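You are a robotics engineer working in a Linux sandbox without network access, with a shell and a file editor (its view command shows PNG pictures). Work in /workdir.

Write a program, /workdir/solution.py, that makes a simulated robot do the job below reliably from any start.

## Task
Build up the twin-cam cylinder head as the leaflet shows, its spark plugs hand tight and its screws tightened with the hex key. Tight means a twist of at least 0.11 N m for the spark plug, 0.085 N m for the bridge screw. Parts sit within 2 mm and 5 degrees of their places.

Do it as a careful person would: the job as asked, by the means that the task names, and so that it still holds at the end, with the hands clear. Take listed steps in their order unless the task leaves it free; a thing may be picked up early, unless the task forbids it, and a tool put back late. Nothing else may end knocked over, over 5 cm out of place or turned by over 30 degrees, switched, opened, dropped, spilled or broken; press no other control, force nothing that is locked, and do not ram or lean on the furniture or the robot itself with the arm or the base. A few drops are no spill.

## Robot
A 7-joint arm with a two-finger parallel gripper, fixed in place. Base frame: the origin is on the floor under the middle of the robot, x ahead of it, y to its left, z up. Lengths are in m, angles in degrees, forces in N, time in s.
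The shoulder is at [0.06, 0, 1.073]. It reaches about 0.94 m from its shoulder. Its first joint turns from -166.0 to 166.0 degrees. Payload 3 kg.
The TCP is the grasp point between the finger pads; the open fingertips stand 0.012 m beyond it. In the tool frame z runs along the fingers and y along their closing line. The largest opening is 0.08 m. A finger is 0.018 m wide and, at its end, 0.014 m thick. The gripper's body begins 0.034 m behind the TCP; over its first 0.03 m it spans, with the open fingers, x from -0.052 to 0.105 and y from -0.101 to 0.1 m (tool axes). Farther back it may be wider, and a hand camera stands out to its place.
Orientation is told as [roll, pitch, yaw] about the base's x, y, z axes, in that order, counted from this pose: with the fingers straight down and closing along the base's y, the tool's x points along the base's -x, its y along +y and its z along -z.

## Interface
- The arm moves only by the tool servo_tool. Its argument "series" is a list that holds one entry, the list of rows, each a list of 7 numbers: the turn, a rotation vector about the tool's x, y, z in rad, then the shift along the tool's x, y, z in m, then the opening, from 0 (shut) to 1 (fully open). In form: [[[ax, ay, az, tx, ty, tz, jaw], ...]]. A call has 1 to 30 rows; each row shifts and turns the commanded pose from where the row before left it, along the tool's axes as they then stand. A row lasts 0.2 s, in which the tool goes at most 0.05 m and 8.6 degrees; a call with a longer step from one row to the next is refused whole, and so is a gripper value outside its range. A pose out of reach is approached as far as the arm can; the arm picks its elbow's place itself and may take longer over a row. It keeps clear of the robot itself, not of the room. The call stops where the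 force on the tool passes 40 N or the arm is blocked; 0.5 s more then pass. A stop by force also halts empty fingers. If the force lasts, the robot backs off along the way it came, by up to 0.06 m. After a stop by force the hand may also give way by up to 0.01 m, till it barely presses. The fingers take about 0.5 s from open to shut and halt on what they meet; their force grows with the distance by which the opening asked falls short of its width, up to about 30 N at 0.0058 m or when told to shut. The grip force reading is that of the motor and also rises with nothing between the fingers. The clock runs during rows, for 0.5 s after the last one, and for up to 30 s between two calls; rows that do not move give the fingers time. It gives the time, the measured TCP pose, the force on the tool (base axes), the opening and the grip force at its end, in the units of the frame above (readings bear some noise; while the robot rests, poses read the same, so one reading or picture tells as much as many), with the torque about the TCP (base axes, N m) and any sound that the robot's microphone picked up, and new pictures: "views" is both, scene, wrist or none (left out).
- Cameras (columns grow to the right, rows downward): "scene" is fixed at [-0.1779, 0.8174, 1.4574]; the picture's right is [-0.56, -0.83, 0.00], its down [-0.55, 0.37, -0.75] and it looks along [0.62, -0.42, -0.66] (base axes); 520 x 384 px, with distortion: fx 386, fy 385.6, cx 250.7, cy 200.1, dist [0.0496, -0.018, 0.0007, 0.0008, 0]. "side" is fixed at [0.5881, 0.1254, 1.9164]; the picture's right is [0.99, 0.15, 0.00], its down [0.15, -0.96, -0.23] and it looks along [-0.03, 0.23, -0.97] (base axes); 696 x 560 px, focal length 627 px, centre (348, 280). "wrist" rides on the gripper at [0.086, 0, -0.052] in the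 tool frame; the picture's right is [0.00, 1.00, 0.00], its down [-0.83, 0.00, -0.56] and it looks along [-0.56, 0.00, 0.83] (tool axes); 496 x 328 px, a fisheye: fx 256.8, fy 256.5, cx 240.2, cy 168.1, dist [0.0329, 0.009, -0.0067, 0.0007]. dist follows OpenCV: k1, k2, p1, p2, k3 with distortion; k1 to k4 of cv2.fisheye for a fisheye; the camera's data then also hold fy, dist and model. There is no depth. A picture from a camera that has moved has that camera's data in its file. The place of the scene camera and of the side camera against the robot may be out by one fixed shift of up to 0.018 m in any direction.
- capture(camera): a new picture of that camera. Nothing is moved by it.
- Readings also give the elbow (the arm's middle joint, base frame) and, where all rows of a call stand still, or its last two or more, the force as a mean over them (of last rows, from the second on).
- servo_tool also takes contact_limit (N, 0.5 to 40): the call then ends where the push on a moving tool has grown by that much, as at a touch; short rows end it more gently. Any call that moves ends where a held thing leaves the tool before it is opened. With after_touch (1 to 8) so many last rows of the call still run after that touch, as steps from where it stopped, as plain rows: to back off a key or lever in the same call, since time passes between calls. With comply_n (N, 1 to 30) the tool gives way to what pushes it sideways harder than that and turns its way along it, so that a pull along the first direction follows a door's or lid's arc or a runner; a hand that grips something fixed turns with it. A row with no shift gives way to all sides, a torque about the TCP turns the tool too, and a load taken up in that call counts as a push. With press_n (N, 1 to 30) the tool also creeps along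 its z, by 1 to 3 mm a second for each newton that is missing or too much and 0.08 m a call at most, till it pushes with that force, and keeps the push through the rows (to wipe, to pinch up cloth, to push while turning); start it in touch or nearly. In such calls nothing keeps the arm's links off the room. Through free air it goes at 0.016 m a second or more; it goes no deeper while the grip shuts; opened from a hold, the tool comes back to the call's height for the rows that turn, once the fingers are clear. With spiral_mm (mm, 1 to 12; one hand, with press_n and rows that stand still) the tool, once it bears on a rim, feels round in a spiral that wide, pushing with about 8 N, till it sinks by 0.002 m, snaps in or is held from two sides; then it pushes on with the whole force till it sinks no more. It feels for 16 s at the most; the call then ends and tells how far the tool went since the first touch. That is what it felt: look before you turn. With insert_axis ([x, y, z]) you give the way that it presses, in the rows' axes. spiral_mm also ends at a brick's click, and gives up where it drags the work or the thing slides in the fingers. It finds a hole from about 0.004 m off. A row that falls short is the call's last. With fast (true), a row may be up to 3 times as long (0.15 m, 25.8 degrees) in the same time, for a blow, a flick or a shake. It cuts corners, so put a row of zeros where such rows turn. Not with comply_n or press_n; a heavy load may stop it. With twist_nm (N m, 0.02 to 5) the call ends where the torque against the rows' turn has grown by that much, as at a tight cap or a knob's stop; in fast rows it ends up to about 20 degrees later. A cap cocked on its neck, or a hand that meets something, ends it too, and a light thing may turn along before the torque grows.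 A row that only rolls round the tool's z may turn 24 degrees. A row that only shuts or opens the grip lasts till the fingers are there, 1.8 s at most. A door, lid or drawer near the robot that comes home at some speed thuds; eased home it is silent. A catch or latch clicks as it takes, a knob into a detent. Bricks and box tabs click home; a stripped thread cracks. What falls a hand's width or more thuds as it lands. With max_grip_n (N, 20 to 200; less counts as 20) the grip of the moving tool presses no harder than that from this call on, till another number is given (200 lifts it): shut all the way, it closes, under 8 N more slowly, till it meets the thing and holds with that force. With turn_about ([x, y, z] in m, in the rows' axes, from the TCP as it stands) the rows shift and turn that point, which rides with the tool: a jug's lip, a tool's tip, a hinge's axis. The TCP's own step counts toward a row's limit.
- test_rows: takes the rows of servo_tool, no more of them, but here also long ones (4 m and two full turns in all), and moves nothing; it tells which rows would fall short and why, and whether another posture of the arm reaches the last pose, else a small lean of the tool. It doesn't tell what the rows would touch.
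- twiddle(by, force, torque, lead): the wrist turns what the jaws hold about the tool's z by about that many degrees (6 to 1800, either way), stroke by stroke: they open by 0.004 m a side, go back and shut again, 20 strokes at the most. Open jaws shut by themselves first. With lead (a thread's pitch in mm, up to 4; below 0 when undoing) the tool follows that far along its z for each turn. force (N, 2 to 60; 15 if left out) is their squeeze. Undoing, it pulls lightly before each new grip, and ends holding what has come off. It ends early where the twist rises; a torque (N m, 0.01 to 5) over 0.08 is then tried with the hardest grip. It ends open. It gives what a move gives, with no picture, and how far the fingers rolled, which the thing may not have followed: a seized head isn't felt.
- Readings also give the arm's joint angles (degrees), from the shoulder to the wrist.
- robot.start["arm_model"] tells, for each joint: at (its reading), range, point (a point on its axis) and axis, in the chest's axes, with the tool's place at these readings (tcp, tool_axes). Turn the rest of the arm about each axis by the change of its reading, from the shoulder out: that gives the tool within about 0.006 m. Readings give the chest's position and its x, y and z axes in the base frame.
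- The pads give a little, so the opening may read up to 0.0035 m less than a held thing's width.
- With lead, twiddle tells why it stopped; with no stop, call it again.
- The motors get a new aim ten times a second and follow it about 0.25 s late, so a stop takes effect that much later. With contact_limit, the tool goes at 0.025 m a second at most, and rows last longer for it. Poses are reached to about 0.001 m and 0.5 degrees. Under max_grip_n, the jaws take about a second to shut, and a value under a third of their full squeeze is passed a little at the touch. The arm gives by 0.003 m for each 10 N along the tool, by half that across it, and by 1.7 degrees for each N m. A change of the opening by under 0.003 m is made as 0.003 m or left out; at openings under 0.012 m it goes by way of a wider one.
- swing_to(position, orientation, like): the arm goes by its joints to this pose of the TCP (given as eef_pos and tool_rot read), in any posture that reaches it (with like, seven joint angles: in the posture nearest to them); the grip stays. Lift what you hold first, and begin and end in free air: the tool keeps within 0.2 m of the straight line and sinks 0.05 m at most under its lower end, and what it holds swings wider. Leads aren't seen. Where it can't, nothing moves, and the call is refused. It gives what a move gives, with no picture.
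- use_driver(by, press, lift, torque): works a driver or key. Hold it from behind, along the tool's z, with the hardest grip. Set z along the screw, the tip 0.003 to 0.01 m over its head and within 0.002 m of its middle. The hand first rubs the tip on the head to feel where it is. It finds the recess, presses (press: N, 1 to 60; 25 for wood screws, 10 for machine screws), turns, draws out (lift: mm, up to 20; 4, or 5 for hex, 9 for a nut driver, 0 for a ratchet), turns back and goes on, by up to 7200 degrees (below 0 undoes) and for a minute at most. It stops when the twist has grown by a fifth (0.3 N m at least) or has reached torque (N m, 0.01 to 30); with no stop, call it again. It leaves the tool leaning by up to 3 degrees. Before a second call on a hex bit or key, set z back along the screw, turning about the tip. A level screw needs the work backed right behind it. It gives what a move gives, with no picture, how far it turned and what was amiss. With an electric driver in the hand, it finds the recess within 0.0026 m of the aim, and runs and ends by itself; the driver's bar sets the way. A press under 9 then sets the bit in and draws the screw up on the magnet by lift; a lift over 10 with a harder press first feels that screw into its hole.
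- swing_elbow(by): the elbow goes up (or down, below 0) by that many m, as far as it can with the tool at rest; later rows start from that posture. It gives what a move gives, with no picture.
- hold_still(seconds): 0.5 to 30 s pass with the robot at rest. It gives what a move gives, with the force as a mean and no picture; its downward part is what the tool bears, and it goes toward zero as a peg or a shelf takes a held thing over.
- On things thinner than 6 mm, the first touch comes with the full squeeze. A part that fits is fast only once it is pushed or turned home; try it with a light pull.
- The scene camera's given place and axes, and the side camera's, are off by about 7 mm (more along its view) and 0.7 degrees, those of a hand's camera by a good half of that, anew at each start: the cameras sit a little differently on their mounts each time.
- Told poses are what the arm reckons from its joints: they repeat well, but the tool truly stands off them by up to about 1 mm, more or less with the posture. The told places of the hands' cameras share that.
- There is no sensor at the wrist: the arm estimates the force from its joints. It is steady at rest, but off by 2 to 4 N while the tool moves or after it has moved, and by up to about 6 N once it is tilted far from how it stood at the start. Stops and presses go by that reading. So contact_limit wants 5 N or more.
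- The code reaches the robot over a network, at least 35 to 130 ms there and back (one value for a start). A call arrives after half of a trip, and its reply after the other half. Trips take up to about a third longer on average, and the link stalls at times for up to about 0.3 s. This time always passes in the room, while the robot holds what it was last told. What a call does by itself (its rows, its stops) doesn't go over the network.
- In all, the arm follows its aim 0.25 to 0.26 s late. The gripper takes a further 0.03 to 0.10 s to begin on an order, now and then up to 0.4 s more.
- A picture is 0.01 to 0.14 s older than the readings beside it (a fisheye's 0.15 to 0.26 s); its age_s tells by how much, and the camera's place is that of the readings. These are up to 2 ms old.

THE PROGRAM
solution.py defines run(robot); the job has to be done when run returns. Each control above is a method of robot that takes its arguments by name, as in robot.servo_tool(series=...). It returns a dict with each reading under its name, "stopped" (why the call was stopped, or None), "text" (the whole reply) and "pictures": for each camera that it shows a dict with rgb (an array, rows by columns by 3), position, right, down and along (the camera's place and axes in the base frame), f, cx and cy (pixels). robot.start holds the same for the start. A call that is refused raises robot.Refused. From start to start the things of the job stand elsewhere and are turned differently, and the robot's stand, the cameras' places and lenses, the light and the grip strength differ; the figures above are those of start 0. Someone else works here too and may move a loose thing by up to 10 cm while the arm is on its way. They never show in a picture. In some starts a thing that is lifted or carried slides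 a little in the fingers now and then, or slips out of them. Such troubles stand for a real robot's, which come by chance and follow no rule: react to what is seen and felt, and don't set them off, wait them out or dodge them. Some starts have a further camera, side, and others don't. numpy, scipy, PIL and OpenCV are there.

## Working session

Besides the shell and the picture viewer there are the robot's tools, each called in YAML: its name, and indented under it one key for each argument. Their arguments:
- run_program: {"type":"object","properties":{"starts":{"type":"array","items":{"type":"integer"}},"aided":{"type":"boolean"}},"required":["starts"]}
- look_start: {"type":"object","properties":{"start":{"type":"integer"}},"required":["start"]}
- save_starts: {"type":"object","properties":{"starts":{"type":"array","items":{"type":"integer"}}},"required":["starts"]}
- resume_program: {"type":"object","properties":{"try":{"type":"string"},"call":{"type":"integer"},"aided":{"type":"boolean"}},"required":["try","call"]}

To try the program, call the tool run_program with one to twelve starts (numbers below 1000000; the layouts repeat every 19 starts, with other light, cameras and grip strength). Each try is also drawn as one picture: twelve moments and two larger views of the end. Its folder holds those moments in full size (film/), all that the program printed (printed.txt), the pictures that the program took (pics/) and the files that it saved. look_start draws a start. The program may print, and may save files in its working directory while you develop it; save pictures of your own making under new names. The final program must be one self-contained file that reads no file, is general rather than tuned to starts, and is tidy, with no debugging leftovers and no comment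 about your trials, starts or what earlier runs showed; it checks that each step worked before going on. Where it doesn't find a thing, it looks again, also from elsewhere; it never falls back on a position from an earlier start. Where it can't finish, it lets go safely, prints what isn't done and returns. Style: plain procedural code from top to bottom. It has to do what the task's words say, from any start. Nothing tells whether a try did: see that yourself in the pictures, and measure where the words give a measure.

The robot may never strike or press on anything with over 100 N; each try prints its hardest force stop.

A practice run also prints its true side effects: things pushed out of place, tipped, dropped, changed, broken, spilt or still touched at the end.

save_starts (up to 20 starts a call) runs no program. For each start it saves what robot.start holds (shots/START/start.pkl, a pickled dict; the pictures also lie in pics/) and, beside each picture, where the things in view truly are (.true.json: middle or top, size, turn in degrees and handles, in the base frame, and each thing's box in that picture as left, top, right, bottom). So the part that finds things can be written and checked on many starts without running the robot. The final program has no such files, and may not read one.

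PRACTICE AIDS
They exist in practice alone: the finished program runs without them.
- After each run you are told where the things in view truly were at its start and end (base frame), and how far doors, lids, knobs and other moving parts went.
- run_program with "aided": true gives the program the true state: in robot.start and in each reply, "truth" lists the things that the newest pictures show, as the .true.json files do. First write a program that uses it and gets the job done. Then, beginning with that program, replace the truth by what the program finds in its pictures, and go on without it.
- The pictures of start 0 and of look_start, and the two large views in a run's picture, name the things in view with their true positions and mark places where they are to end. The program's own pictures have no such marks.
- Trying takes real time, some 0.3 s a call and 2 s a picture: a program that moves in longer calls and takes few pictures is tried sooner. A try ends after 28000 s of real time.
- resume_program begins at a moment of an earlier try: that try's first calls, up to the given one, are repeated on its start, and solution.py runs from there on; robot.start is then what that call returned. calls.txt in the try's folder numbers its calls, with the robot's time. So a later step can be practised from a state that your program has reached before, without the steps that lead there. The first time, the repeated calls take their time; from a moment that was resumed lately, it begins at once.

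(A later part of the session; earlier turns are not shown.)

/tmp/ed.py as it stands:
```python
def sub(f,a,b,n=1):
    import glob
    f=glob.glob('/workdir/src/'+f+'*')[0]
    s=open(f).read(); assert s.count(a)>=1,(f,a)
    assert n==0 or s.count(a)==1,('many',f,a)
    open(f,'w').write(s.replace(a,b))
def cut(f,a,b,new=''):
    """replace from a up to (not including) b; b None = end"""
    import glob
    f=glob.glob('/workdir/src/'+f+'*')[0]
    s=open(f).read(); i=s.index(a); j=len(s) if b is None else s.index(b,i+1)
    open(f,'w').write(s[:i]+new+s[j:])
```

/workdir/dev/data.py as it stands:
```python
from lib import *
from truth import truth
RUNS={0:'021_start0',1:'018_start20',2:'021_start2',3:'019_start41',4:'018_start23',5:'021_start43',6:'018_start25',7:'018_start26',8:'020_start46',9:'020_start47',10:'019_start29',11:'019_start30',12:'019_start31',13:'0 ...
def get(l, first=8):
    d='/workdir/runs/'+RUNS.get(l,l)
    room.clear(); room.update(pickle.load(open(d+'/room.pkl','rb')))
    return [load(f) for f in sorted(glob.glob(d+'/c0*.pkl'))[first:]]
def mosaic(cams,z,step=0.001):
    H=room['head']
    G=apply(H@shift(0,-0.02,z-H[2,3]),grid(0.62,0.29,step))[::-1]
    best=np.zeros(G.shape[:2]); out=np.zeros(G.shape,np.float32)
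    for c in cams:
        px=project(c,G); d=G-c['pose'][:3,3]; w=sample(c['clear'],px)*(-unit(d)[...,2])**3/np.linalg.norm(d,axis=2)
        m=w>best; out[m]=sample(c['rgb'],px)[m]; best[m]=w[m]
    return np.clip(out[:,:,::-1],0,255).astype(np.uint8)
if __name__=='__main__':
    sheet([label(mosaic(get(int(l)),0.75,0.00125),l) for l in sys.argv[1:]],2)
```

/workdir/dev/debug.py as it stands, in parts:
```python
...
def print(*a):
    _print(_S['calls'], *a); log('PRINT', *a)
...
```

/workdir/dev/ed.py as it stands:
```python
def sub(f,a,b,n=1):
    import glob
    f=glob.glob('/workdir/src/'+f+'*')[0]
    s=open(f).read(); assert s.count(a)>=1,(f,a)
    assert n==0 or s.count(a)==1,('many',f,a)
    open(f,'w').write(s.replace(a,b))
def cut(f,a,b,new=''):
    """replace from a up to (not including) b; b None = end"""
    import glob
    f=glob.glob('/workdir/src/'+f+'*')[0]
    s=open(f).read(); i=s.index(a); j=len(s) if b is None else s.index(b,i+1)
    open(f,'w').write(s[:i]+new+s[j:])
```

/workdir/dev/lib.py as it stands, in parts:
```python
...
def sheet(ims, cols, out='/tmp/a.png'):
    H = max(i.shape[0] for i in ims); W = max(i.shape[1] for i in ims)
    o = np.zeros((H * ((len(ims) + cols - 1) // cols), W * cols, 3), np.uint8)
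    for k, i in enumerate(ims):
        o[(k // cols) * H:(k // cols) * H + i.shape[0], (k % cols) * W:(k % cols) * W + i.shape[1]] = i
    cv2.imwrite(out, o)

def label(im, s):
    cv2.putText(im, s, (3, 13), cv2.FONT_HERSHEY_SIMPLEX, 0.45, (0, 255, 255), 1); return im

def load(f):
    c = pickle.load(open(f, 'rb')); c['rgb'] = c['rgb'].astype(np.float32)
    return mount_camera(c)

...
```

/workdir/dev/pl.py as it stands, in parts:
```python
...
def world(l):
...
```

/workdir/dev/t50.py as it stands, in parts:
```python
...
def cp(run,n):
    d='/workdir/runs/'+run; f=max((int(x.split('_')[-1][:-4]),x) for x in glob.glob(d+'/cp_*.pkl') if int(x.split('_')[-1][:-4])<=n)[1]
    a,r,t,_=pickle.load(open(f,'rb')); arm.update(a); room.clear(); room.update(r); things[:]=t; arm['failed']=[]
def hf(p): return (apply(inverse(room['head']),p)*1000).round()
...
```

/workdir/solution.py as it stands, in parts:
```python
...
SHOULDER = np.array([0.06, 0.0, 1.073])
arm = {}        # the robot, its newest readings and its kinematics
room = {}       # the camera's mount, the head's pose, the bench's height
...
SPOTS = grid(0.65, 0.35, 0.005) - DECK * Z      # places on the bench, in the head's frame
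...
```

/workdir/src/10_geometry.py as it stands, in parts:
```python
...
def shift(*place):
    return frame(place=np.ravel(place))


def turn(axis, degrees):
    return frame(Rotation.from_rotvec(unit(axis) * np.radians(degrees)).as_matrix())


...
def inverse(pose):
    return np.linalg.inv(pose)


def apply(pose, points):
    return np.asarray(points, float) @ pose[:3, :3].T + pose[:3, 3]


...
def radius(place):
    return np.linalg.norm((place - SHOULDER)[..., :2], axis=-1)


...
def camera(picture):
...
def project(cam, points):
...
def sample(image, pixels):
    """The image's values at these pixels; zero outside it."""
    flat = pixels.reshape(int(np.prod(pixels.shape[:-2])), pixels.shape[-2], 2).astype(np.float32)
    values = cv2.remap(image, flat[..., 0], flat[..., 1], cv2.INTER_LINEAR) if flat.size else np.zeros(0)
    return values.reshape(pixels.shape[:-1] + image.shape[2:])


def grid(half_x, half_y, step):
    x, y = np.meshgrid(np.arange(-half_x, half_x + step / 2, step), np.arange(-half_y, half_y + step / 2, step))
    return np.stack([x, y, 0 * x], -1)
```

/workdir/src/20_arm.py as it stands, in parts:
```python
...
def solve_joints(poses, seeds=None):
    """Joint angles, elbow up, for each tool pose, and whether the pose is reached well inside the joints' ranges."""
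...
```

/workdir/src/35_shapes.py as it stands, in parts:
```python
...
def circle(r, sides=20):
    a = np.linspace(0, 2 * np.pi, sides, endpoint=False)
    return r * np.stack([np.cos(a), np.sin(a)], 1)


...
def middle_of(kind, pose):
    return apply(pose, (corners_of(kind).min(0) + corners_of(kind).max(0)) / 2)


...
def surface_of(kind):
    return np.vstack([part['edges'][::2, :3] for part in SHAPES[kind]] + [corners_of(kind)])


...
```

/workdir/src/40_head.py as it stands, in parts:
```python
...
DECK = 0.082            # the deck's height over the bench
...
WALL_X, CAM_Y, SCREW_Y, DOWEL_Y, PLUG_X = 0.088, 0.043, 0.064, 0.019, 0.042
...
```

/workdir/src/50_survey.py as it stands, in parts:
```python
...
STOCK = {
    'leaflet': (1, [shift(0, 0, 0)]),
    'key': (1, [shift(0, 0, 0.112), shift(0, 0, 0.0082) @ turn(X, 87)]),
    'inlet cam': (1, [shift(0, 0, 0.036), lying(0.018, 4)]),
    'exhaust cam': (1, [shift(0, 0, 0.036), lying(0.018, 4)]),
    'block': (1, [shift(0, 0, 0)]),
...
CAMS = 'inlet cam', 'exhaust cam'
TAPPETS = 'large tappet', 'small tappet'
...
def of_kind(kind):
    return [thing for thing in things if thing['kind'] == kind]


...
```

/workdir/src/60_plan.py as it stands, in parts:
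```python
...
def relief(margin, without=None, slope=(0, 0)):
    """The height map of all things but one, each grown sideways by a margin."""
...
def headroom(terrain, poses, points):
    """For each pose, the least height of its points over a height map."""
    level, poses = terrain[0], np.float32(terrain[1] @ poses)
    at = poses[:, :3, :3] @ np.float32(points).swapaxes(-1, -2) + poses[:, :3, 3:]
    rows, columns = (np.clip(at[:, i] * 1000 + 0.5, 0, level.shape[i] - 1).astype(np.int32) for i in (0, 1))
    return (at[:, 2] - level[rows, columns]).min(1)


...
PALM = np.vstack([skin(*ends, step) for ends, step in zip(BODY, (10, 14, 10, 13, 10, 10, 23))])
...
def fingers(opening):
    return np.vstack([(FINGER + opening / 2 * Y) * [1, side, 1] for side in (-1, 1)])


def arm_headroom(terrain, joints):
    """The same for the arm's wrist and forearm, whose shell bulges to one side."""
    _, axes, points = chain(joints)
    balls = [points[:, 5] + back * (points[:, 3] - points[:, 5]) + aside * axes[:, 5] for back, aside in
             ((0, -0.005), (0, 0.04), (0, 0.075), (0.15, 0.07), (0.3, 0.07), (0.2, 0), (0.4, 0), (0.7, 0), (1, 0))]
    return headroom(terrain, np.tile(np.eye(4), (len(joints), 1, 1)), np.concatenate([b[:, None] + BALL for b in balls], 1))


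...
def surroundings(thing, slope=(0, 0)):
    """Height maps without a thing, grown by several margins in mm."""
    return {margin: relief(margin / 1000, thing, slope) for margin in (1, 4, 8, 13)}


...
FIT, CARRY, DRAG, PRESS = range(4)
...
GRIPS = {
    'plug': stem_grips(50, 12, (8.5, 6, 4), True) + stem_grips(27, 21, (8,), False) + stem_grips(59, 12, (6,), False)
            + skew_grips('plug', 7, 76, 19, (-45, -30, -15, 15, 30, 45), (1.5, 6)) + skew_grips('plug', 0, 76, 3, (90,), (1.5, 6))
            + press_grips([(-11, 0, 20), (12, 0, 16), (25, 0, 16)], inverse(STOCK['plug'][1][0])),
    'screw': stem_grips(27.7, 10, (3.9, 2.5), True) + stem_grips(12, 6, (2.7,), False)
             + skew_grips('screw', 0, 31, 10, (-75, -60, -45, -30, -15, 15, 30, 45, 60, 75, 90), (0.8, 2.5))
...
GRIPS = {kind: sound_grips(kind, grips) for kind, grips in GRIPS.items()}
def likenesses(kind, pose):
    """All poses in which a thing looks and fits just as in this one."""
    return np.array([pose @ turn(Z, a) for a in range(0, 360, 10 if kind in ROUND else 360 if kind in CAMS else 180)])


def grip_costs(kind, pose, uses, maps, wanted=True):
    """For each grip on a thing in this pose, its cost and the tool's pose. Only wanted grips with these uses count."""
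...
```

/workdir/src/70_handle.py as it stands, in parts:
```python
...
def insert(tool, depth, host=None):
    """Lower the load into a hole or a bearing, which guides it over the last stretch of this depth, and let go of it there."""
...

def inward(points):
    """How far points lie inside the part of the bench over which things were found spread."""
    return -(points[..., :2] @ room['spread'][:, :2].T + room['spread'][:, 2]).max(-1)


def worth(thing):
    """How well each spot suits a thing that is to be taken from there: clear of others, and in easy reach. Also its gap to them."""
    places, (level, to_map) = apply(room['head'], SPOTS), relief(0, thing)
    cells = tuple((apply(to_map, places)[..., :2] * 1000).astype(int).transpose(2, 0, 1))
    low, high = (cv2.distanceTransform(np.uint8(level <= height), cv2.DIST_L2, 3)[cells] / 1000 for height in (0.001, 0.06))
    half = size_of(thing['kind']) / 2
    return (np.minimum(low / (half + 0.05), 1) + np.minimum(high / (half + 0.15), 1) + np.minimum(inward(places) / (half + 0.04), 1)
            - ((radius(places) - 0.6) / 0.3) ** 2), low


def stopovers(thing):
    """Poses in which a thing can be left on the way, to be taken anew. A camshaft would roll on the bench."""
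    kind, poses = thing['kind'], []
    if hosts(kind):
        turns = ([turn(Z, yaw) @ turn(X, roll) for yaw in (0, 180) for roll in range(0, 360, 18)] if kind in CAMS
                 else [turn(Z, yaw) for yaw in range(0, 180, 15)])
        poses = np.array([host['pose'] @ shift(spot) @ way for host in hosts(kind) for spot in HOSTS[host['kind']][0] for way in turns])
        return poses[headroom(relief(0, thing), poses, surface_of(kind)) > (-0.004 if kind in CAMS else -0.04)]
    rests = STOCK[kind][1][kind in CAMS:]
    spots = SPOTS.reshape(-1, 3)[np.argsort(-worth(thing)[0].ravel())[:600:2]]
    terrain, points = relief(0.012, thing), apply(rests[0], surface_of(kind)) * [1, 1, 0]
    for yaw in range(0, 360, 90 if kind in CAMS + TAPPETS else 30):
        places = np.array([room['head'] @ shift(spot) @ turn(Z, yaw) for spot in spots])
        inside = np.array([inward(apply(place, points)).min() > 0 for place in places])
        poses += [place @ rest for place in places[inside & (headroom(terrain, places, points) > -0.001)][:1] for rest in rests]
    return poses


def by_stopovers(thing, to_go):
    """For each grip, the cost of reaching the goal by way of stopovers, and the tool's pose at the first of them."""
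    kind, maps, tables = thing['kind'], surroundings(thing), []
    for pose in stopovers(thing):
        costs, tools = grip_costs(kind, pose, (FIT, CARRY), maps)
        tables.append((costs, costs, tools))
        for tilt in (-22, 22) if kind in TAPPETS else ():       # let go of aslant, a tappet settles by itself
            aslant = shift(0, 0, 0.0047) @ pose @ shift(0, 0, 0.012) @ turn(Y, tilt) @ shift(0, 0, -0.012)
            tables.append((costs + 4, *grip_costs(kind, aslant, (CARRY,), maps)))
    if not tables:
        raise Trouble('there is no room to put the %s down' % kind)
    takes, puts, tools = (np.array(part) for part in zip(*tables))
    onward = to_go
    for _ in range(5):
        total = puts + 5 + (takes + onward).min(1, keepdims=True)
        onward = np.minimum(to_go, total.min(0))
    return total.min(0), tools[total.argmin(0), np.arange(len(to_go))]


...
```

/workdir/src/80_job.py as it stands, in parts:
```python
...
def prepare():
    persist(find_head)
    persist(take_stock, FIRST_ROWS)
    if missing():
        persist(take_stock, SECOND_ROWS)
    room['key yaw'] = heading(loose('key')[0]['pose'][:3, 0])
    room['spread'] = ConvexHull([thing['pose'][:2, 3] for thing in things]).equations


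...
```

```bash
cd /workdir && cat dev/t50.py | head -40; cat dev/v2.py; ls dev; ls shots | head -30
```

```text
from lib import *
import time
def cp(run,n):
    d='/workdir/runs/'+run; f=max((int(x.split('_')[-1][:-4]),x) for x in glob.glob(d+'/cp_*.pkl') if int(x.split('_')[-1][:-4])<=n)[1]
    a,r,t,_=pickle.load(open(f,'rb')); arm.update(a); room.clear(); room.update(r); things[:]=t; arm['failed']=[]
def hf(p): return (apply(inverse(room['head']),p)*1000).round()
def near(kind,p): return min([t for t in of_kind(kind) if not t['fitted']],key=lambda t:np.linalg.norm(hf(middle_of(kind,t['pose']))[:2]-p))
KG=[g for g in GRIPS['key'] if g['width']<0.02]
def sim(t,grips):
    kind=t['kind']
    for i in range(14):
        t0=time.time()
        c=best_pick([t],np.zeros(len(GRIPS[kind])))['cost']; m=hf(middle_of(kind,t['pose']))
        if c<14: print('  ok',m,round(c)); return
        d=plan_drag(t)
        if np.isfinite(d['gain']): print('  drag',m,round(c,0),round(d['gain'],2),d['grip']['use'],(room['head'][:3,:3].T@d['step'][:3,3]*1000).round(),round(time.time()-t0)); t['pose']=d['step']@t['pose']; continue
        for g in grips:
            held=inverse(g['pose']); p=plan_stroke(t,held)
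            if 'tools' in p: break
        else: print('  STUCK',m,round(time.time()-t0)); return
        print('  stroke',m,round(p['gain'],2),'slant %.0f'%np.degrees(np.arcsin(held[0,2])),[hf(apply(e@held,TIP)).tolist() for e in p['tools']],(room['head'][:3,:3].T@(p['tools'][0]@held)[:3,2]).round(2),round(time.time()-t0),flush=True)
        e=p['ends']; mid=middle_of(kind,t['pose'])
        t['pose']=p['step']@shift(mid)@turn(Z,heading(e[1,1]-e[1,0])-heading(e[0,1]-e[0,0]))@shift(-mid)@t['pose']
if __name__=='__main__':
  print([round(np.degrees(np.arcsin(inverse(g['pose'])[0,2]))) for g in KG])
  for run,ns,p in (('027_start0',(60,490),(102,123)),('027_start2',(60,736),(58,101)),('027_start2',(736,),(374,82)),('027_start25',(60,612),(72,-85))):
    for n in ns:
        cp(run,n); print(run,n); t=near('screw',p)
        if run=='027_start25': t['pose']=shift(room['head'][:3,:3]@[0.001,-0.001,0.0038])@t['pose']
        sim(t,KG)
# v2.py RUN n n n : pictures with overlays of known things and the load
from lib import *
import os
ims=[]
S=float(os.environ.get('S',1.5)); C=os.environ.get('C')
for n in map(int,sys.argv[2:]):
    cam=state(sys.argv[1],n); items=[]
    for t in things:
        held = arm['load'] is not None and t is arm['load']
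        P=cam['tool']@arm['held'] if held else t['pose']
        if t['kind']=='head' or os.environ.get('RAW'): continue
        if angle(P[:3,3]-cam['pose'][:3,3],cam['pose'][:3,2])<60:
            m=outline_of(SHAPES[t['kind']],apply(inverse(P),cam['pose'][:3,3]))[::2]
            if len(m): items.append((apply(P,m[:,:3]),(255,0,255) if held else (0,255,0)))
    im=draw(cam,items,S)
    if C:
        x0,y0,x1,y1=[int(int(v)*S) for v in C.split(',')]; im=im[y0:y1,x0:x1].copy()
    ims.append(label(im,str(n)))
sheet(ims,int(os.environ.get('N',2)))
Z.pkl
base.py
data.py
debug.py
det
det.py
e1.py
e10.py
e11.py
e12.py
e13.py
e14.py
e15.py
e2.py
e3.py
e4.py
e5.py
e6.py
e7.py
e8.py
e9.py
ed.py
fing.py
lg
lib.py
m1.py
meas.py
mk.py
mo.py
mont.py
motion0.py
near.py
none.py
ortho.py
pl.py
pv.py
room0.pkl
room2.pkl
room4.pkl
room8.pkl
show.py
t1.py
t10.py
t11.py
t12.py
t13.py
t14.py
t15.py
t16.py
t17.py
t18.py
t19.py
t2.py
t20.py
t21.py
t22.py
t23.py
t24.py
t3.py
t30.py
t31.py
t32.py
t33.py
t34.py
t35.py
t36.py
t37.py
t4.py
t40.py
t41.py
t42.py
t43.py
t44.py
t45.py
t46.py
t47.py
t48.py
t49.py
t5.py
t50.py
t51.py
t52.py
t53.py
t6.py
t7.py
t8.py
t9.py
tri.py
truth.py
v0.py
v1.py
v2.py
0
1
10
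11
12
13
14
15
16
17
18
2
3
4
5
6
7
8
9
```

```bash
cd /workdir/dev && export OMP_NUM_THREADS=1 OPENBLAS_NUM_THREADS=1 && cat > t54.py <<'E'
from t50 import *
def topmap(out='/tmp/a.png',marks=()):
    level,to_map=relief(0)
    im=cv2.applyColorMap(np.uint8(np.clip(level/0.13,0,1)**0.5*255),cv2.COLORMAP_VIRIDIS)
    for r,c in ((0.797,(0,255,255)),(0.888,(0,0,255)),(0.35,(0,0,255))):
        pts=apply(to_map,SHOULDER+np.pad(circle(r,200),[(0,0),(0,1)]))*1000
        cv2.polylines(im,[np.int32(pts[:,1::-1])],True,c,1)
    im=np.ascontiguousarray(im.transpose(1,0,2)[::-1])[150:820,130:1470]
    cv2.imwrite(out,im)
if __name__=='__main__':
    cp('027_start26',57); topmap()
    print(apply(inverse(room['head']),SHOULDER))
    for t in of_kind('plug'): print(hf(t['pose'][:3,3]),radius(t['pose'][:3,3]))
E
python3 t54.py
```

```text
[ 0.20103765 -0.3992857   0.25170336]
[167.  60. -72.] 0.4609156581714792
[336.   6. -72.] 0.4268314079207203
```

View /tmp/a.png

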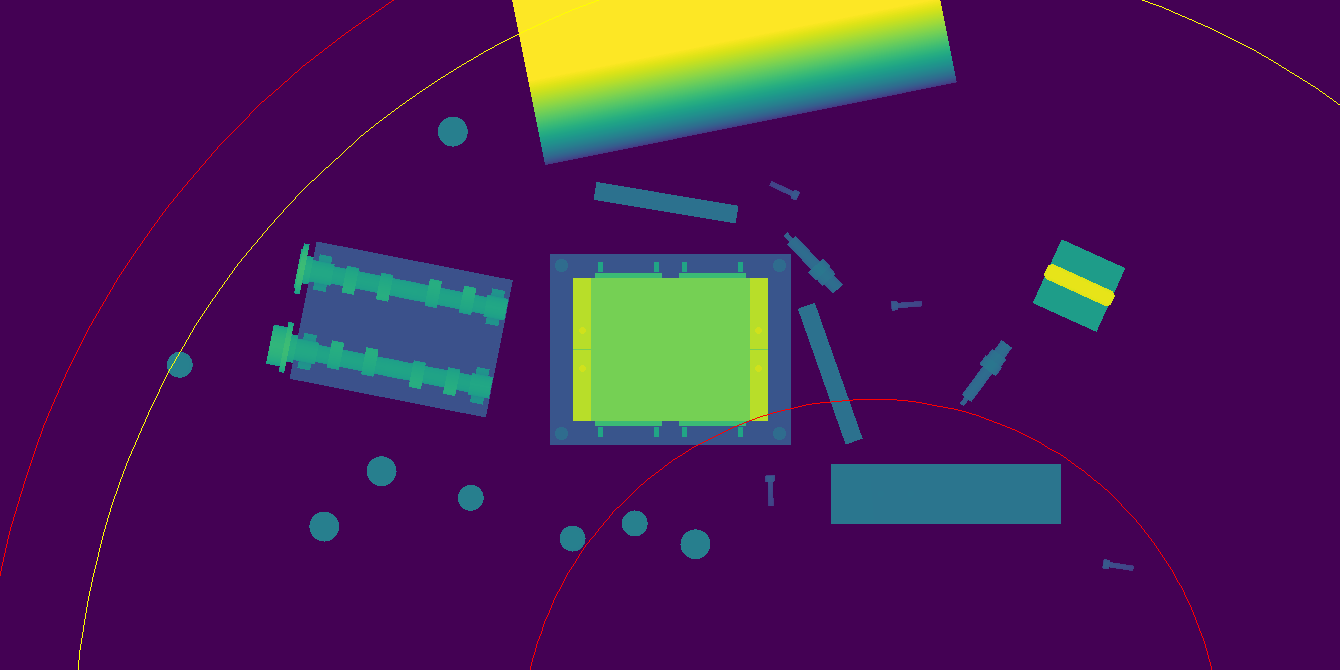

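```bash
cd /workdir/dev && export OMP_NUM_THREADS=1 OPENBLAS_NUM_THREADS=1 && cat > t55.py <<'E'
from t54 import *
cp('027_start26',57)
kind='plug'; goal=room['head']@shift(-PLUG_X,0,-0.006)
to_go,ends=grip_costs(kind,goal,(FIT,),surroundings(None))
print(np.flatnonzero(np.isfinite(to_go)),to_go[np.isfinite(to_go)].round(1))
via,stops=by_stopovers(of_kind(kind)[0],to_go); print(via.round(0))
for t in of_kind(kind):
    c,tools=grip_costs(kind,t['pose'],(FIT,CARRY,DRAG,PRESS),surroundings(t))
    n=np.flatnonzero(np.isfinite(c)); print(n[:40],c[n][:40].round(0),[GRIPS[kind][i]['use'] for i in n[:40]])
t=of_kind(kind)[1]; maps=surroundings(t)
for n in range(0,16):
    g=GRIPS[kind][n]; tools=likenesses(kind,t['pose'])@g['pose']; tool=tools[tools[:,2,2].argmin()][None]
    j,r=solve_joints(tool)
    print(n,(room['head'][:3,:3].T@tool[0,:3,2]).round(2),headroom(maps[1],tool,fingers(g['opening'])).round(4),headroom(maps[4],tool,PALM).round(4),r,j.round(),arm_headroom(maps[8],j).round(3))
E
python3 t55.py
```

```text
[ 0  1  2  3  4  5 16 17 18 19 20 21] [1.5 1.5 1.7 1.7 3.  3.  3.  3.  3.2 3.2 4.5 4.5]
[inf inf inf inf inf inf inf inf inf inf inf inf inf inf inf inf inf inf inf inf inf inf inf inf inf inf inf inf inf inf inf inf inf inf inf inf inf inf inf inf inf inf
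 inf inf inf inf inf inf inf inf inf inf inf inf inf inf inf inf inf inf inf inf inf inf inf inf inf inf inf inf inf inf inf inf inf inf inf inf inf inf inf inf inf inf
 inf inf inf inf inf inf inf inf inf inf inf inf inf inf inf inf inf inf inf inf inf inf inf inf inf inf inf inf inf inf inf inf inf inf inf inf inf inf inf inf inf inf
 inf inf inf inf inf inf inf inf inf inf inf inf inf inf inf inf inf inf inf inf inf inf inf inf inf inf inf inf inf inf inf inf inf inf inf inf inf inf inf inf inf inf
 inf inf inf inf inf inf inf inf inf inf inf inf inf inf inf inf inf inf inf inf inf inf inf inf inf inf inf inf inf inf inf inf inf inf inf inf inf inf inf inf inf inf
 inf inf inf inf inf inf inf inf inf inf inf inf inf inf inf inf inf inf inf inf inf inf inf inf inf inf inf inf inf inf inf inf inf inf inf inf inf inf inf inf inf inf
 inf inf inf inf inf inf inf inf inf inf inf inf inf inf inf inf inf inf inf inf inf inf inf inf inf inf inf inf inf inf inf inf inf inf inf inf inf inf inf inf inf inf
 inf inf inf inf inf inf inf inf inf inf inf inf inf inf inf inf inf inf inf inf inf inf inf inf inf inf inf inf inf inf inf inf inf inf inf inf inf inf inf inf inf inf
 inf inf inf inf inf inf inf inf inf inf inf inf inf inf inf inf inf inf inf inf inf inf inf inf inf inf inf inf inf inf inf inf inf inf inf inf inf inf inf inf inf inf
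 inf inf inf inf inf inf inf inf inf inf inf inf inf inf inf inf inf inf inf inf inf inf inf inf inf inf inf inf inf inf inf inf inf inf inf inf inf inf inf inf inf inf
 inf inf inf inf inf inf inf inf inf inf inf inf inf inf inf inf inf inf inf inf inf inf inf inf inf inf inf inf inf inf inf inf inf inf inf inf inf inf inf inf inf inf
 inf inf inf inf inf inf inf inf inf inf inf inf inf inf inf inf inf inf inf inf inf inf inf inf inf inf inf inf inf inf inf inf inf inf inf inf inf inf inf inf inf inf
 inf inf inf inf inf inf inf inf inf inf inf inf inf inf inf inf inf inf inf inf inf inf inf inf inf inf inf inf inf inf inf inf inf inf inf inf inf inf inf inf inf inf
 inf inf inf inf inf inf inf inf inf inf inf inf inf inf inf inf inf inf inf inf inf inf inf inf inf inf inf inf inf inf inf inf inf inf inf inf inf inf inf inf inf inf
 inf inf inf inf inf inf inf inf inf inf inf inf inf inf inf inf inf inf inf inf inf inf inf inf inf inf inf inf inf inf inf inf inf inf inf inf inf inf inf inf inf inf
 inf inf inf inf inf inf inf inf inf inf inf inf inf inf inf inf inf inf inf inf inf inf inf inf inf inf inf inf inf inf inf inf inf inf inf inf inf inf inf inf inf inf
 inf inf inf inf inf inf inf inf inf inf inf inf inf inf inf inf inf inf inf inf inf inf inf inf inf inf inf inf inf inf inf inf inf inf inf inf inf inf inf inf inf inf
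 inf inf inf inf inf inf inf inf inf inf inf inf inf inf inf inf inf inf inf inf inf inf inf inf inf inf inf inf inf inf inf inf inf inf inf inf inf inf inf inf inf inf
 inf inf inf inf inf inf inf inf inf inf inf inf inf inf inf inf inf inf inf inf inf inf inf inf]
[214 215 219 228 233 242 243 246 247 250 252 254 256 257 258 260 261 262 263 264 265 266 267 268 269 270 271 272 274 275 280 281 289 290 291 292 293 294 295 298] [ 8.  7.  7.  7.  8.  8.  9. 10.  8.  5.  4.  3.  4.  5.  5.  3.  5.  4.  6.  5.  6.  5.  6.  4.  5.  5.  5.  4.  5.  6.  8. 10. 10.  6.  6.  8. 10.  7.  7.  6.] [1, 1, 1, 1, 1, 1, 1, 1, 1, 1, 1, 1, 1, 1, 1, 1, 1, 1, 1, 1, 1, 1, 1, 1, 1, 1, 1, 1, 1, 1, 3, 3, 3, 3, 3, 3, 3, 3, 3, 3]
[  8   9  11  24  25  27  38  39  40  41  43  45  54  55  57  59  72  73  75  77  80  81  82  83  84  85  86  90  94  95  96  97  98  99 100 101 102 103 104 108] [0. 0. 0. 2. 2. 2. 6. 6. 3. 3. 3. 7. 3. 3. 0. 2. 0. 0. 0. 3. 4. 4. 4. 6. 4. 4. 5. 6. 5. 5. 5. 6. 5. 5. 6. 7. 8. 8. 7. 4.] [1, 1, 1, 1, 1, 1, 1, 1, 1, 1, 1, 1, 1, 1, 1, 1, 1, 1, 1, 1, 1, 1, 1, 1, 1, 1, 1, 1, 1, 1, 1, 1, 1, 1, 1, 1, 1, 1, 1, 1]
0 [ 0.49  0.66 -0.57] [0.0016] [-0.0102] [False] [[ 95.  89. -51. 164.  -7. -26. -60.]] [0.055]
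1 [ 0.49  0.66 -0.57] [0.0016] [-0.0552] [False] [[ 93.  87. -48. 163.   1. -26. 112.]] [0.037]
2 [ 0.42  0.57 -0.71] [0.0016] [0.0047] [False] [[  69.   58.  -50.  164.    8.  -26. -108.]] [0.058]
3 [ 0.42  0.57 -0.71] [0.0016] [-0.0367] [False] [[ 69.  58. -50. 164.   8. -26.  72.]] [0.058]
4 [ 0.34  0.46 -0.82] [0.0016] [0.0132] [False] [[  44.   37.  -41.  164.    7.  -26. -136.]] [0.079]
5 [ 0.34  0.46 -0.82] [0.0016] [-0.0183] [False] [[ 44.  37. -41. 164.   7. -26.  44.]] [0.079]
6 [ 0.2   0.27 -0.94] [0.0016] [0.0213] [False] [[  11.   28.  -21.  163.    0.  -26. -150.]] [0.098]
7 [ 0.2   0.27 -0.94] [0.0016] [0.0092] [False] [[ 11.  28. -21. 163.   0. -26.  30.]] [0.098]
8 [-0. -0. -1.] [0.0016] [0.0228] [ True] [[ -16.   21.    0.  156.    0.    3. -160.]] [0.144]
9 [-0. -0. -1.] [0.0016] [0.0279] [ True] [[-16.  21.   0. 156.   0.   3.  20.]] [0.144]
10 [-0.2  -0.27 -0.94] [0.0016] [-0.0804] [ True] [[ -19.   22.    1.  144.   11.   33. -172.]] [0.183]
11 [-0.2  -0.27 -0.94] [0.0016] [0.0354] [ True] [[-19.  22.   1. 144.  11.  33.   9.]] [0.183]
12 [-0.34 -0.46 -0.82] [0.0016] [-0.1128] [ True] [[ -20.   28.    0.  133.   12.   53. -173.]] [0.162]
13 [-0.34 -0.46 -0.82] [0.0016] [-0.0054] [ True] [[-20.  28.   0. 133.  12.  53.   7.]] [0.162]
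14 [-0.42 -0.57 -0.71] [0.0016] [-0.1347] [ True] [[ -21.   33.   -0.  125.   12.   66. -174.]] [0.062]
15 [-0.42 -0.57 -0.71] [0.0016] [-0.0438] [ True] [[-21.  33.  -0. 125.  12.  66.   6.]] [0.062]
```

```bash
cd /workdir/dev && export OMP_NUM_THREADS=1 OPENBLAS_NUM_THREADS=1 && cat > t55.py <<'E'
from t54 import *
cp('027_start26',57)
kind='plug'; goal=room['head']@shift(-PLUG_X,0,-0.006)
to_go,ends=grip_costs(kind,goal,(FIT,),surroundings(None))
t=of_kind(kind)[0]; maps=surroundings(t)
for p in stopovers(t):
    t0=time.time()
    c,_=grip_costs(kind,p,(FIT,CARRY),maps)
    print(hf(middle_of(kind,p)),(room['head'][:3,:3].T@p[:3,2]).round(1),radius(p[:3,3]).round(2),(c+to_go).min(),np.isfinite(c).sum(),round(time.time()-t0,2))
v=worth(t)[0]
im=cv2.applyColorMap(np.uint8(np.clip((v-v.max())/1.0+1,0,1)*255),cv2.COLORMAP_JET)[::-1]
cv2.imwrite('/tmp/a.png',cv2.resize(im,None,fx=4,fy=4,interpolation=0))
E
python3 t55.py
```

```text
[-175.  140.  -72.] [1. 0. 0.] 0.68 inf 45 0.06
[-175.  140.  -72.] [0.9 0.5 0. ] 0.66 inf 62 0.05
[-175.  140.  -72.] [0.5 0.9 0. ] 0.64 inf 56 0.05
[-175.  140.  -72.] [0. 1. 0.] 0.63 inf 67 0.06
[-175.  140.  -72.] [-0.5  0.9  0. ] 0.62 inf 61 0.06
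[-175.  140.  -72.] [-0.9  0.5  0. ] 0.62 inf 45 0.05
[-175.  140.  -72.] [-1.  0.  0.] 0.64 inf 60 0.07
[-175.  140.  -72.] [-0.9 -0.5  0. ] 0.66 inf 73 0.06
[-175.  140.  -72.] [-0.5 -0.9  0. ] 0.67 inf 52 0.06
[-175.  140.  -72.] [-0. -1.  0.] 0.69 inf 57 0.06
[-175.  140.  -72.] [ 0.5 -0.9  0. ] 0.7 inf 65 0.06
[-175.  140.  -72.] [ 0.9 -0.5  0. ] 0.69 inf 46 0.05
```

```bash
cd /workdir/dev && export OMP_NUM_THREADS=1 OPENBLAS_NUM_THREADS=1 && cat > t56.py <<'E'
from pl import *
ims=[]
for l in (0,1,2,3,4,5,6,7,8,9,10,11):
    world(l); d=pickle.load(open(f'../shots/{l}/start.pkl','rb'))
    cam=camera(d['pictures']['side' if 'side' in d['pictures'] else 'scene'])
    sp=apply(room['head'],grid(0.8,0.5,0.003)[::-1]-DECK*Z)
    im=sample(cam['rgb'],project(cam,sp))[...,::-1].astype(np.uint8).copy()
    P=np.array([hfp for hfp in apply(inverse(room['head']),[t['pose'][:3,3] for t in things])])
    px=lambda x,y:(int((x+0.8)/0.003),int((0.5-y)/0.003))
    cv2.rectangle(im,px(*P.min(0)[:2]),px(*P.max(0)[:2]),(0,255,0),1)
    ims.append(label(im,str(l)))
sheet(ims,3)
E
python3 t56.py
```

```text
(no output)
```

View /tmp/a.png

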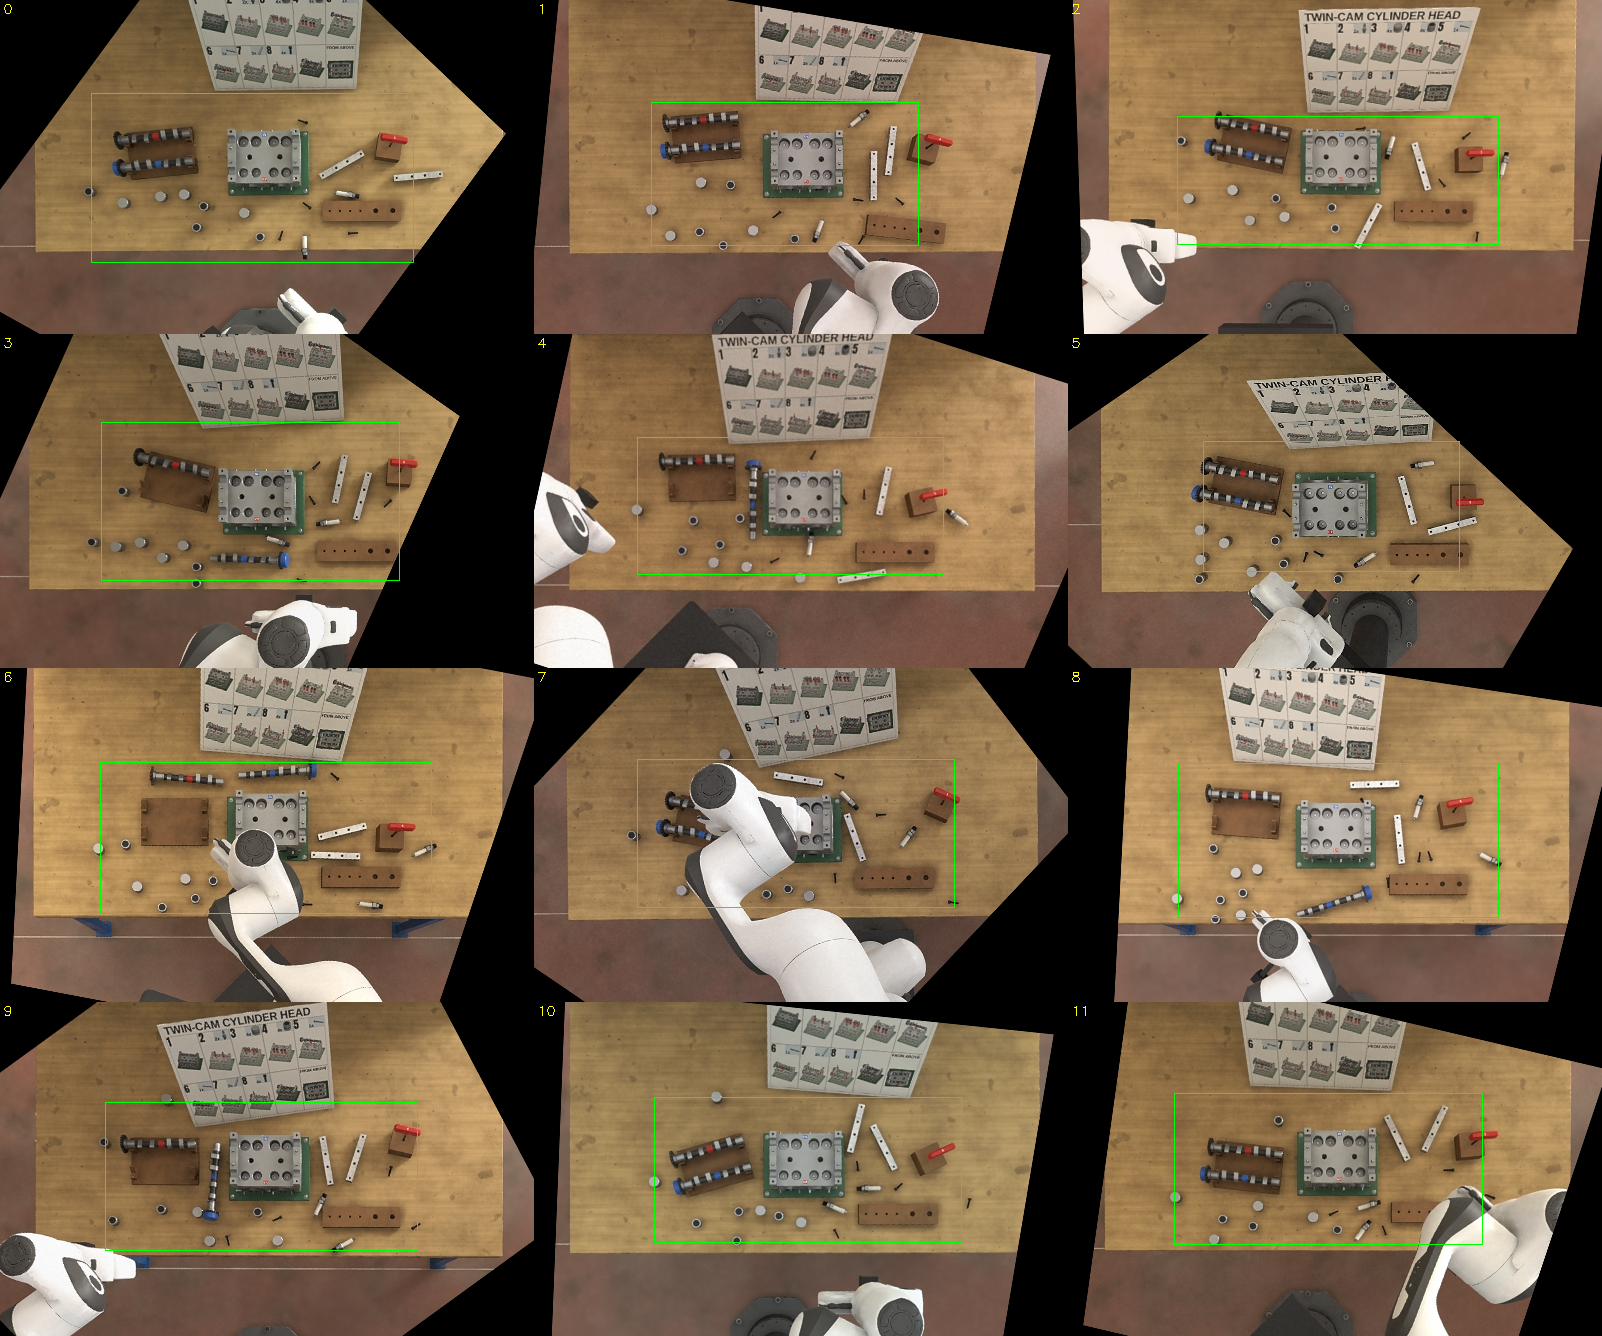

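```bash
cd /workdir && grep -n "spread\|inward" src/* | grep -v "^src/65" ; python3 - <<'E'
import sys; sys.path.insert(0,'dev')
from ed import *
cut('70','def inward','def worth','''def inward(points):
    """How far points lie inside the part of the bench over which things were found spread."""
    spots = apply(inverse(room['head']), points)[..., :2]
    return np.minimum(spots - room['spread'].min(0), room['spread'].max(0) - spots).min(-1)


''')
cut('70',"    rests = STOCK[kind][1][kind in CAMS:]",'def by_stopovers','''    value, rests = worth(thing)[0], STOCK[kind][1][kind in CAMS:]
    terrain, points = relief(0.012, thing), apply(rests[0], surface_of(kind)) * [1, 1, 0]
    for _ in range(2 if kind in TAPPETS else 4):
        spot = SPOTS[np.unravel_index(value.argmax(), value.shape)]
        value[np.linalg.norm(SPOTS - spot, axis=2) < 0.12] = -np.inf
        for yaw in range(0, 360, 90 if kind in TAPPETS else 30):
            place = room['head'] @ shift(spot) @ turn(Z, yaw)
            if inward(apply(place, points)).min() > 0 and headroom(terrain, place[None], points)[0] > -0.001:
                poses += [place @ rest for rest in rests]
    return poses


''')
sub('80',"""    room['spread'] = ConvexHull([thing['pose'][:2, 3] for thing in things]).equations
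""","""    room['spread'] = apply(inverse(room['head']), [middle_of(thing['kind'], thing['pose']) for thing in things])[:, :2]
""")
E
cd dev; cat >> t50.py <<'E'
E
python3 - <<'E'
s=open('t50.py').read()
s=s.replace("things[:]=t; arm['failed']=[]","things[:]=t; arm['failed']=[]\n    if room['spread'].shape[1]==3:\n        t0=pickle.load(open(min((int(x.split('_')[-1][:-4]),x) for x in glob.glob(d+'/cp_*.pkl') if int(x.split('_')[-1][:-4])>30)[1],'rb'))[2]\n        room['spread']=apply(inverse(room['head']),[middle_of(x['kind'],x['pose']) for x in t0])[:,:2]")
open('t50.py','w').write(s)
E
export OMP_NUM_THREADS=1 OPENBLAS_NUM_THREADS=1; python3 t55.py
```

```text
src/70_handle.py:106:    good &= inward(poses[:, :3, 3] + tool[:3, :3] @ behind[-1]) > 0
src/70_handle.py:180:def inward(points):
src/70_handle.py:181:    """How far points lie inside the part of the bench over which things were found spread."""
src/70_handle.py:182:    return -(points[..., :2] @ room['spread'][:, :2].T + room['spread'][:, 2]).max(-1)
src/70_handle.py:191:    return (np.minimum(low / (half + 0.05), 1) + np.minimum(high / (half + 0.15), 1) + np.minimum(inward(places) / (half + 0.04), 1)
src/70_handle.py:208:        inside = np.array([inward(apply(place, points)).min() > 0 for place in places])
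src/80_job.py:185:    room['spread'] = ConvexHull([thing['pose'][:2, 3] for thing in things]).equations
[240. 140. -72.] [1. 0. 0.] 0.54 5.6990474730224125 221 0.13
[240. 140. -72.] [0.9 0.5 0. ] 0.52 3.4136182337493413 214 0.13
[240. 140. -72.] [0.5 0.9 0. ] 0.51 4.469387755113456 198 0.13
[240. 140. -72.] [0. 1. 0.] 0.5 4.469387755113456 182 0.13
[240. 140. -72.] [-0.5  0.9  0. ] 0.51 4.469387755113456 198 0.13
[240. 140. -72.] [-0.9  0.5  0. ] 0.53 4.469387755113456 218 0.13
[240. 140. -72.] [-1.  0.  0.] 0.54 4.607275631973218 222 0.13
[240. 140. -72.] [-0.9 -0.5  0. ] 0.56 4.469387755113457 210 0.13
[240. 140. -72.] [-0.5 -0.9  0. ] 0.58 inf 196 0.13
[240. 140. -72.] [-0. -1.  0.] 0.58 inf 197 0.14
[240. 140. -72.] [ 0.5 -0.9  0. ] 0.57 6.5423969287622254 204 0.13
[240. 140. -72.] [ 0.9 -0.5  0. ] 0.56 6.469387755113456 209 0.13
[355. 205. -72.] [1. 0. 0.] 0.62 inf 193 0.11
[355. 205. -72.] [0.9 0.5 0. ] 0.6 3.3061224489898198 212 0.11
[355. 205. -72.] [0.5 0.9 0. ] 0.59 6.469387755113456 196 0.11
[355. 205. -72.] [0. 1. 0.] 0.59 6.469387755113456 175 0.11
[355. 205. -72.] [-0.5  0.9  0. ] 0.6 4.850609526353691 158 0.12
[355. 205. -72.] [-0.9  0.5  0. ] 0.61 4.795735940652702 171 0.11
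[355. 205. -72.] [-1.  0.  0.] 0.63 inf 197 0.11
[355. 205. -72.] [-0.9 -0.5  0. ] 0.65 5.30612244898982 200 0.11
[355. 205. -72.] [-0.5 -0.9  0. ] 0.66 inf 192 0.12
[355. 205. -72.] [-0. -1.  0.] 0.66 inf 166 0.11
[355. 205. -72.] [ 0.5 -0.9  0. ] 0.65 inf 156 0.11
[355. 205. -72.] [ 0.9 -0.5  0. ] 0.63 inf 174 0.12
[-415. -140.  -72.] [1. 0. 0.] 0.7 7.240151042210433 202 0.13
[-415. -140.  -72.] [0.9 0.5 0. ] 0.69 inf 208 0.13
[-415. -140.  -72.] [0.5 0.9 0. ] 0.67 4.469387755113456 213 0.13
[-415. -140.  -72.] [0. 1. 0.] 0.65 4.469387755113456 207 0.13
[-415. -140.  -72.] [-0.5  0.9  0. ] 0.64 6.469387755113456 198 0.13
[-415. -140.  -72.] [-0.9  0.5  0. ] 0.63 inf 188 0.13
[-415. -140.  -72.] [-1.  0.  0.] 0.63 inf 192 0.12
[-415. -140.  -72.] [-0.9 -0.5  0. ] 0.65 3.398918711360876 211 0.13
[-415. -140.  -72.] [-0.5 -0.9  0. ] 0.66 3.3061224489898207 223 0.13
[-415. -140.  -72.] [-0. -1.  0.] 0.68 4.469387755113456 221 0.13
[-415. -140.  -72.] [ 0.5 -0.9  0. ] 0.7 6.095927144035375 210 0.13
[-415. -140.  -72.] [ 0.9 -0.5  0. ] 0.71 9.82892508077174 203 0.13
[-245.  150.  -72.] [1. 0. 0.] 0.73 inf 83 0.08
[-245.  150.  -72.] [0.9 0.5 0. ] 0.71 6.469387755113456 96 0.08
[-245.  150.  -72.] [0.5 0.9 0. ] 0.69 inf 105 0.07
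[-245.  150.  -72.] [0. 1. 0.] 0.68 inf 113 0.08
[-245.  150.  -72.] [-0.5  0.9  0. ] 0.67 inf 91 0.08
[-245.  150.  -72.] [-0.9  0.5  0. ] 0.67 inf 78 0.08
[-245.  150.  -72.] [-1.  0.  0.] 0.68 inf 81 0.08
[-245.  150.  -72.] [-0.9 -0.5  0. ] 0.7 inf 90 0.07
[-245.  150.  -72.] [-0.5 -0.9  0. ] 0.72 inf 97 0.07
[-245.  150.  -72.] [-0. -1.  0.] 0.74 inf 95 0.07
[-245.  150.  -72.] [ 0.5 -0.9  0. ] 0.75 inf 84 0.08
[-245.  150.  -72.] [ 0.9 -0.5  0. ] 0.74 inf 80 0.08
```

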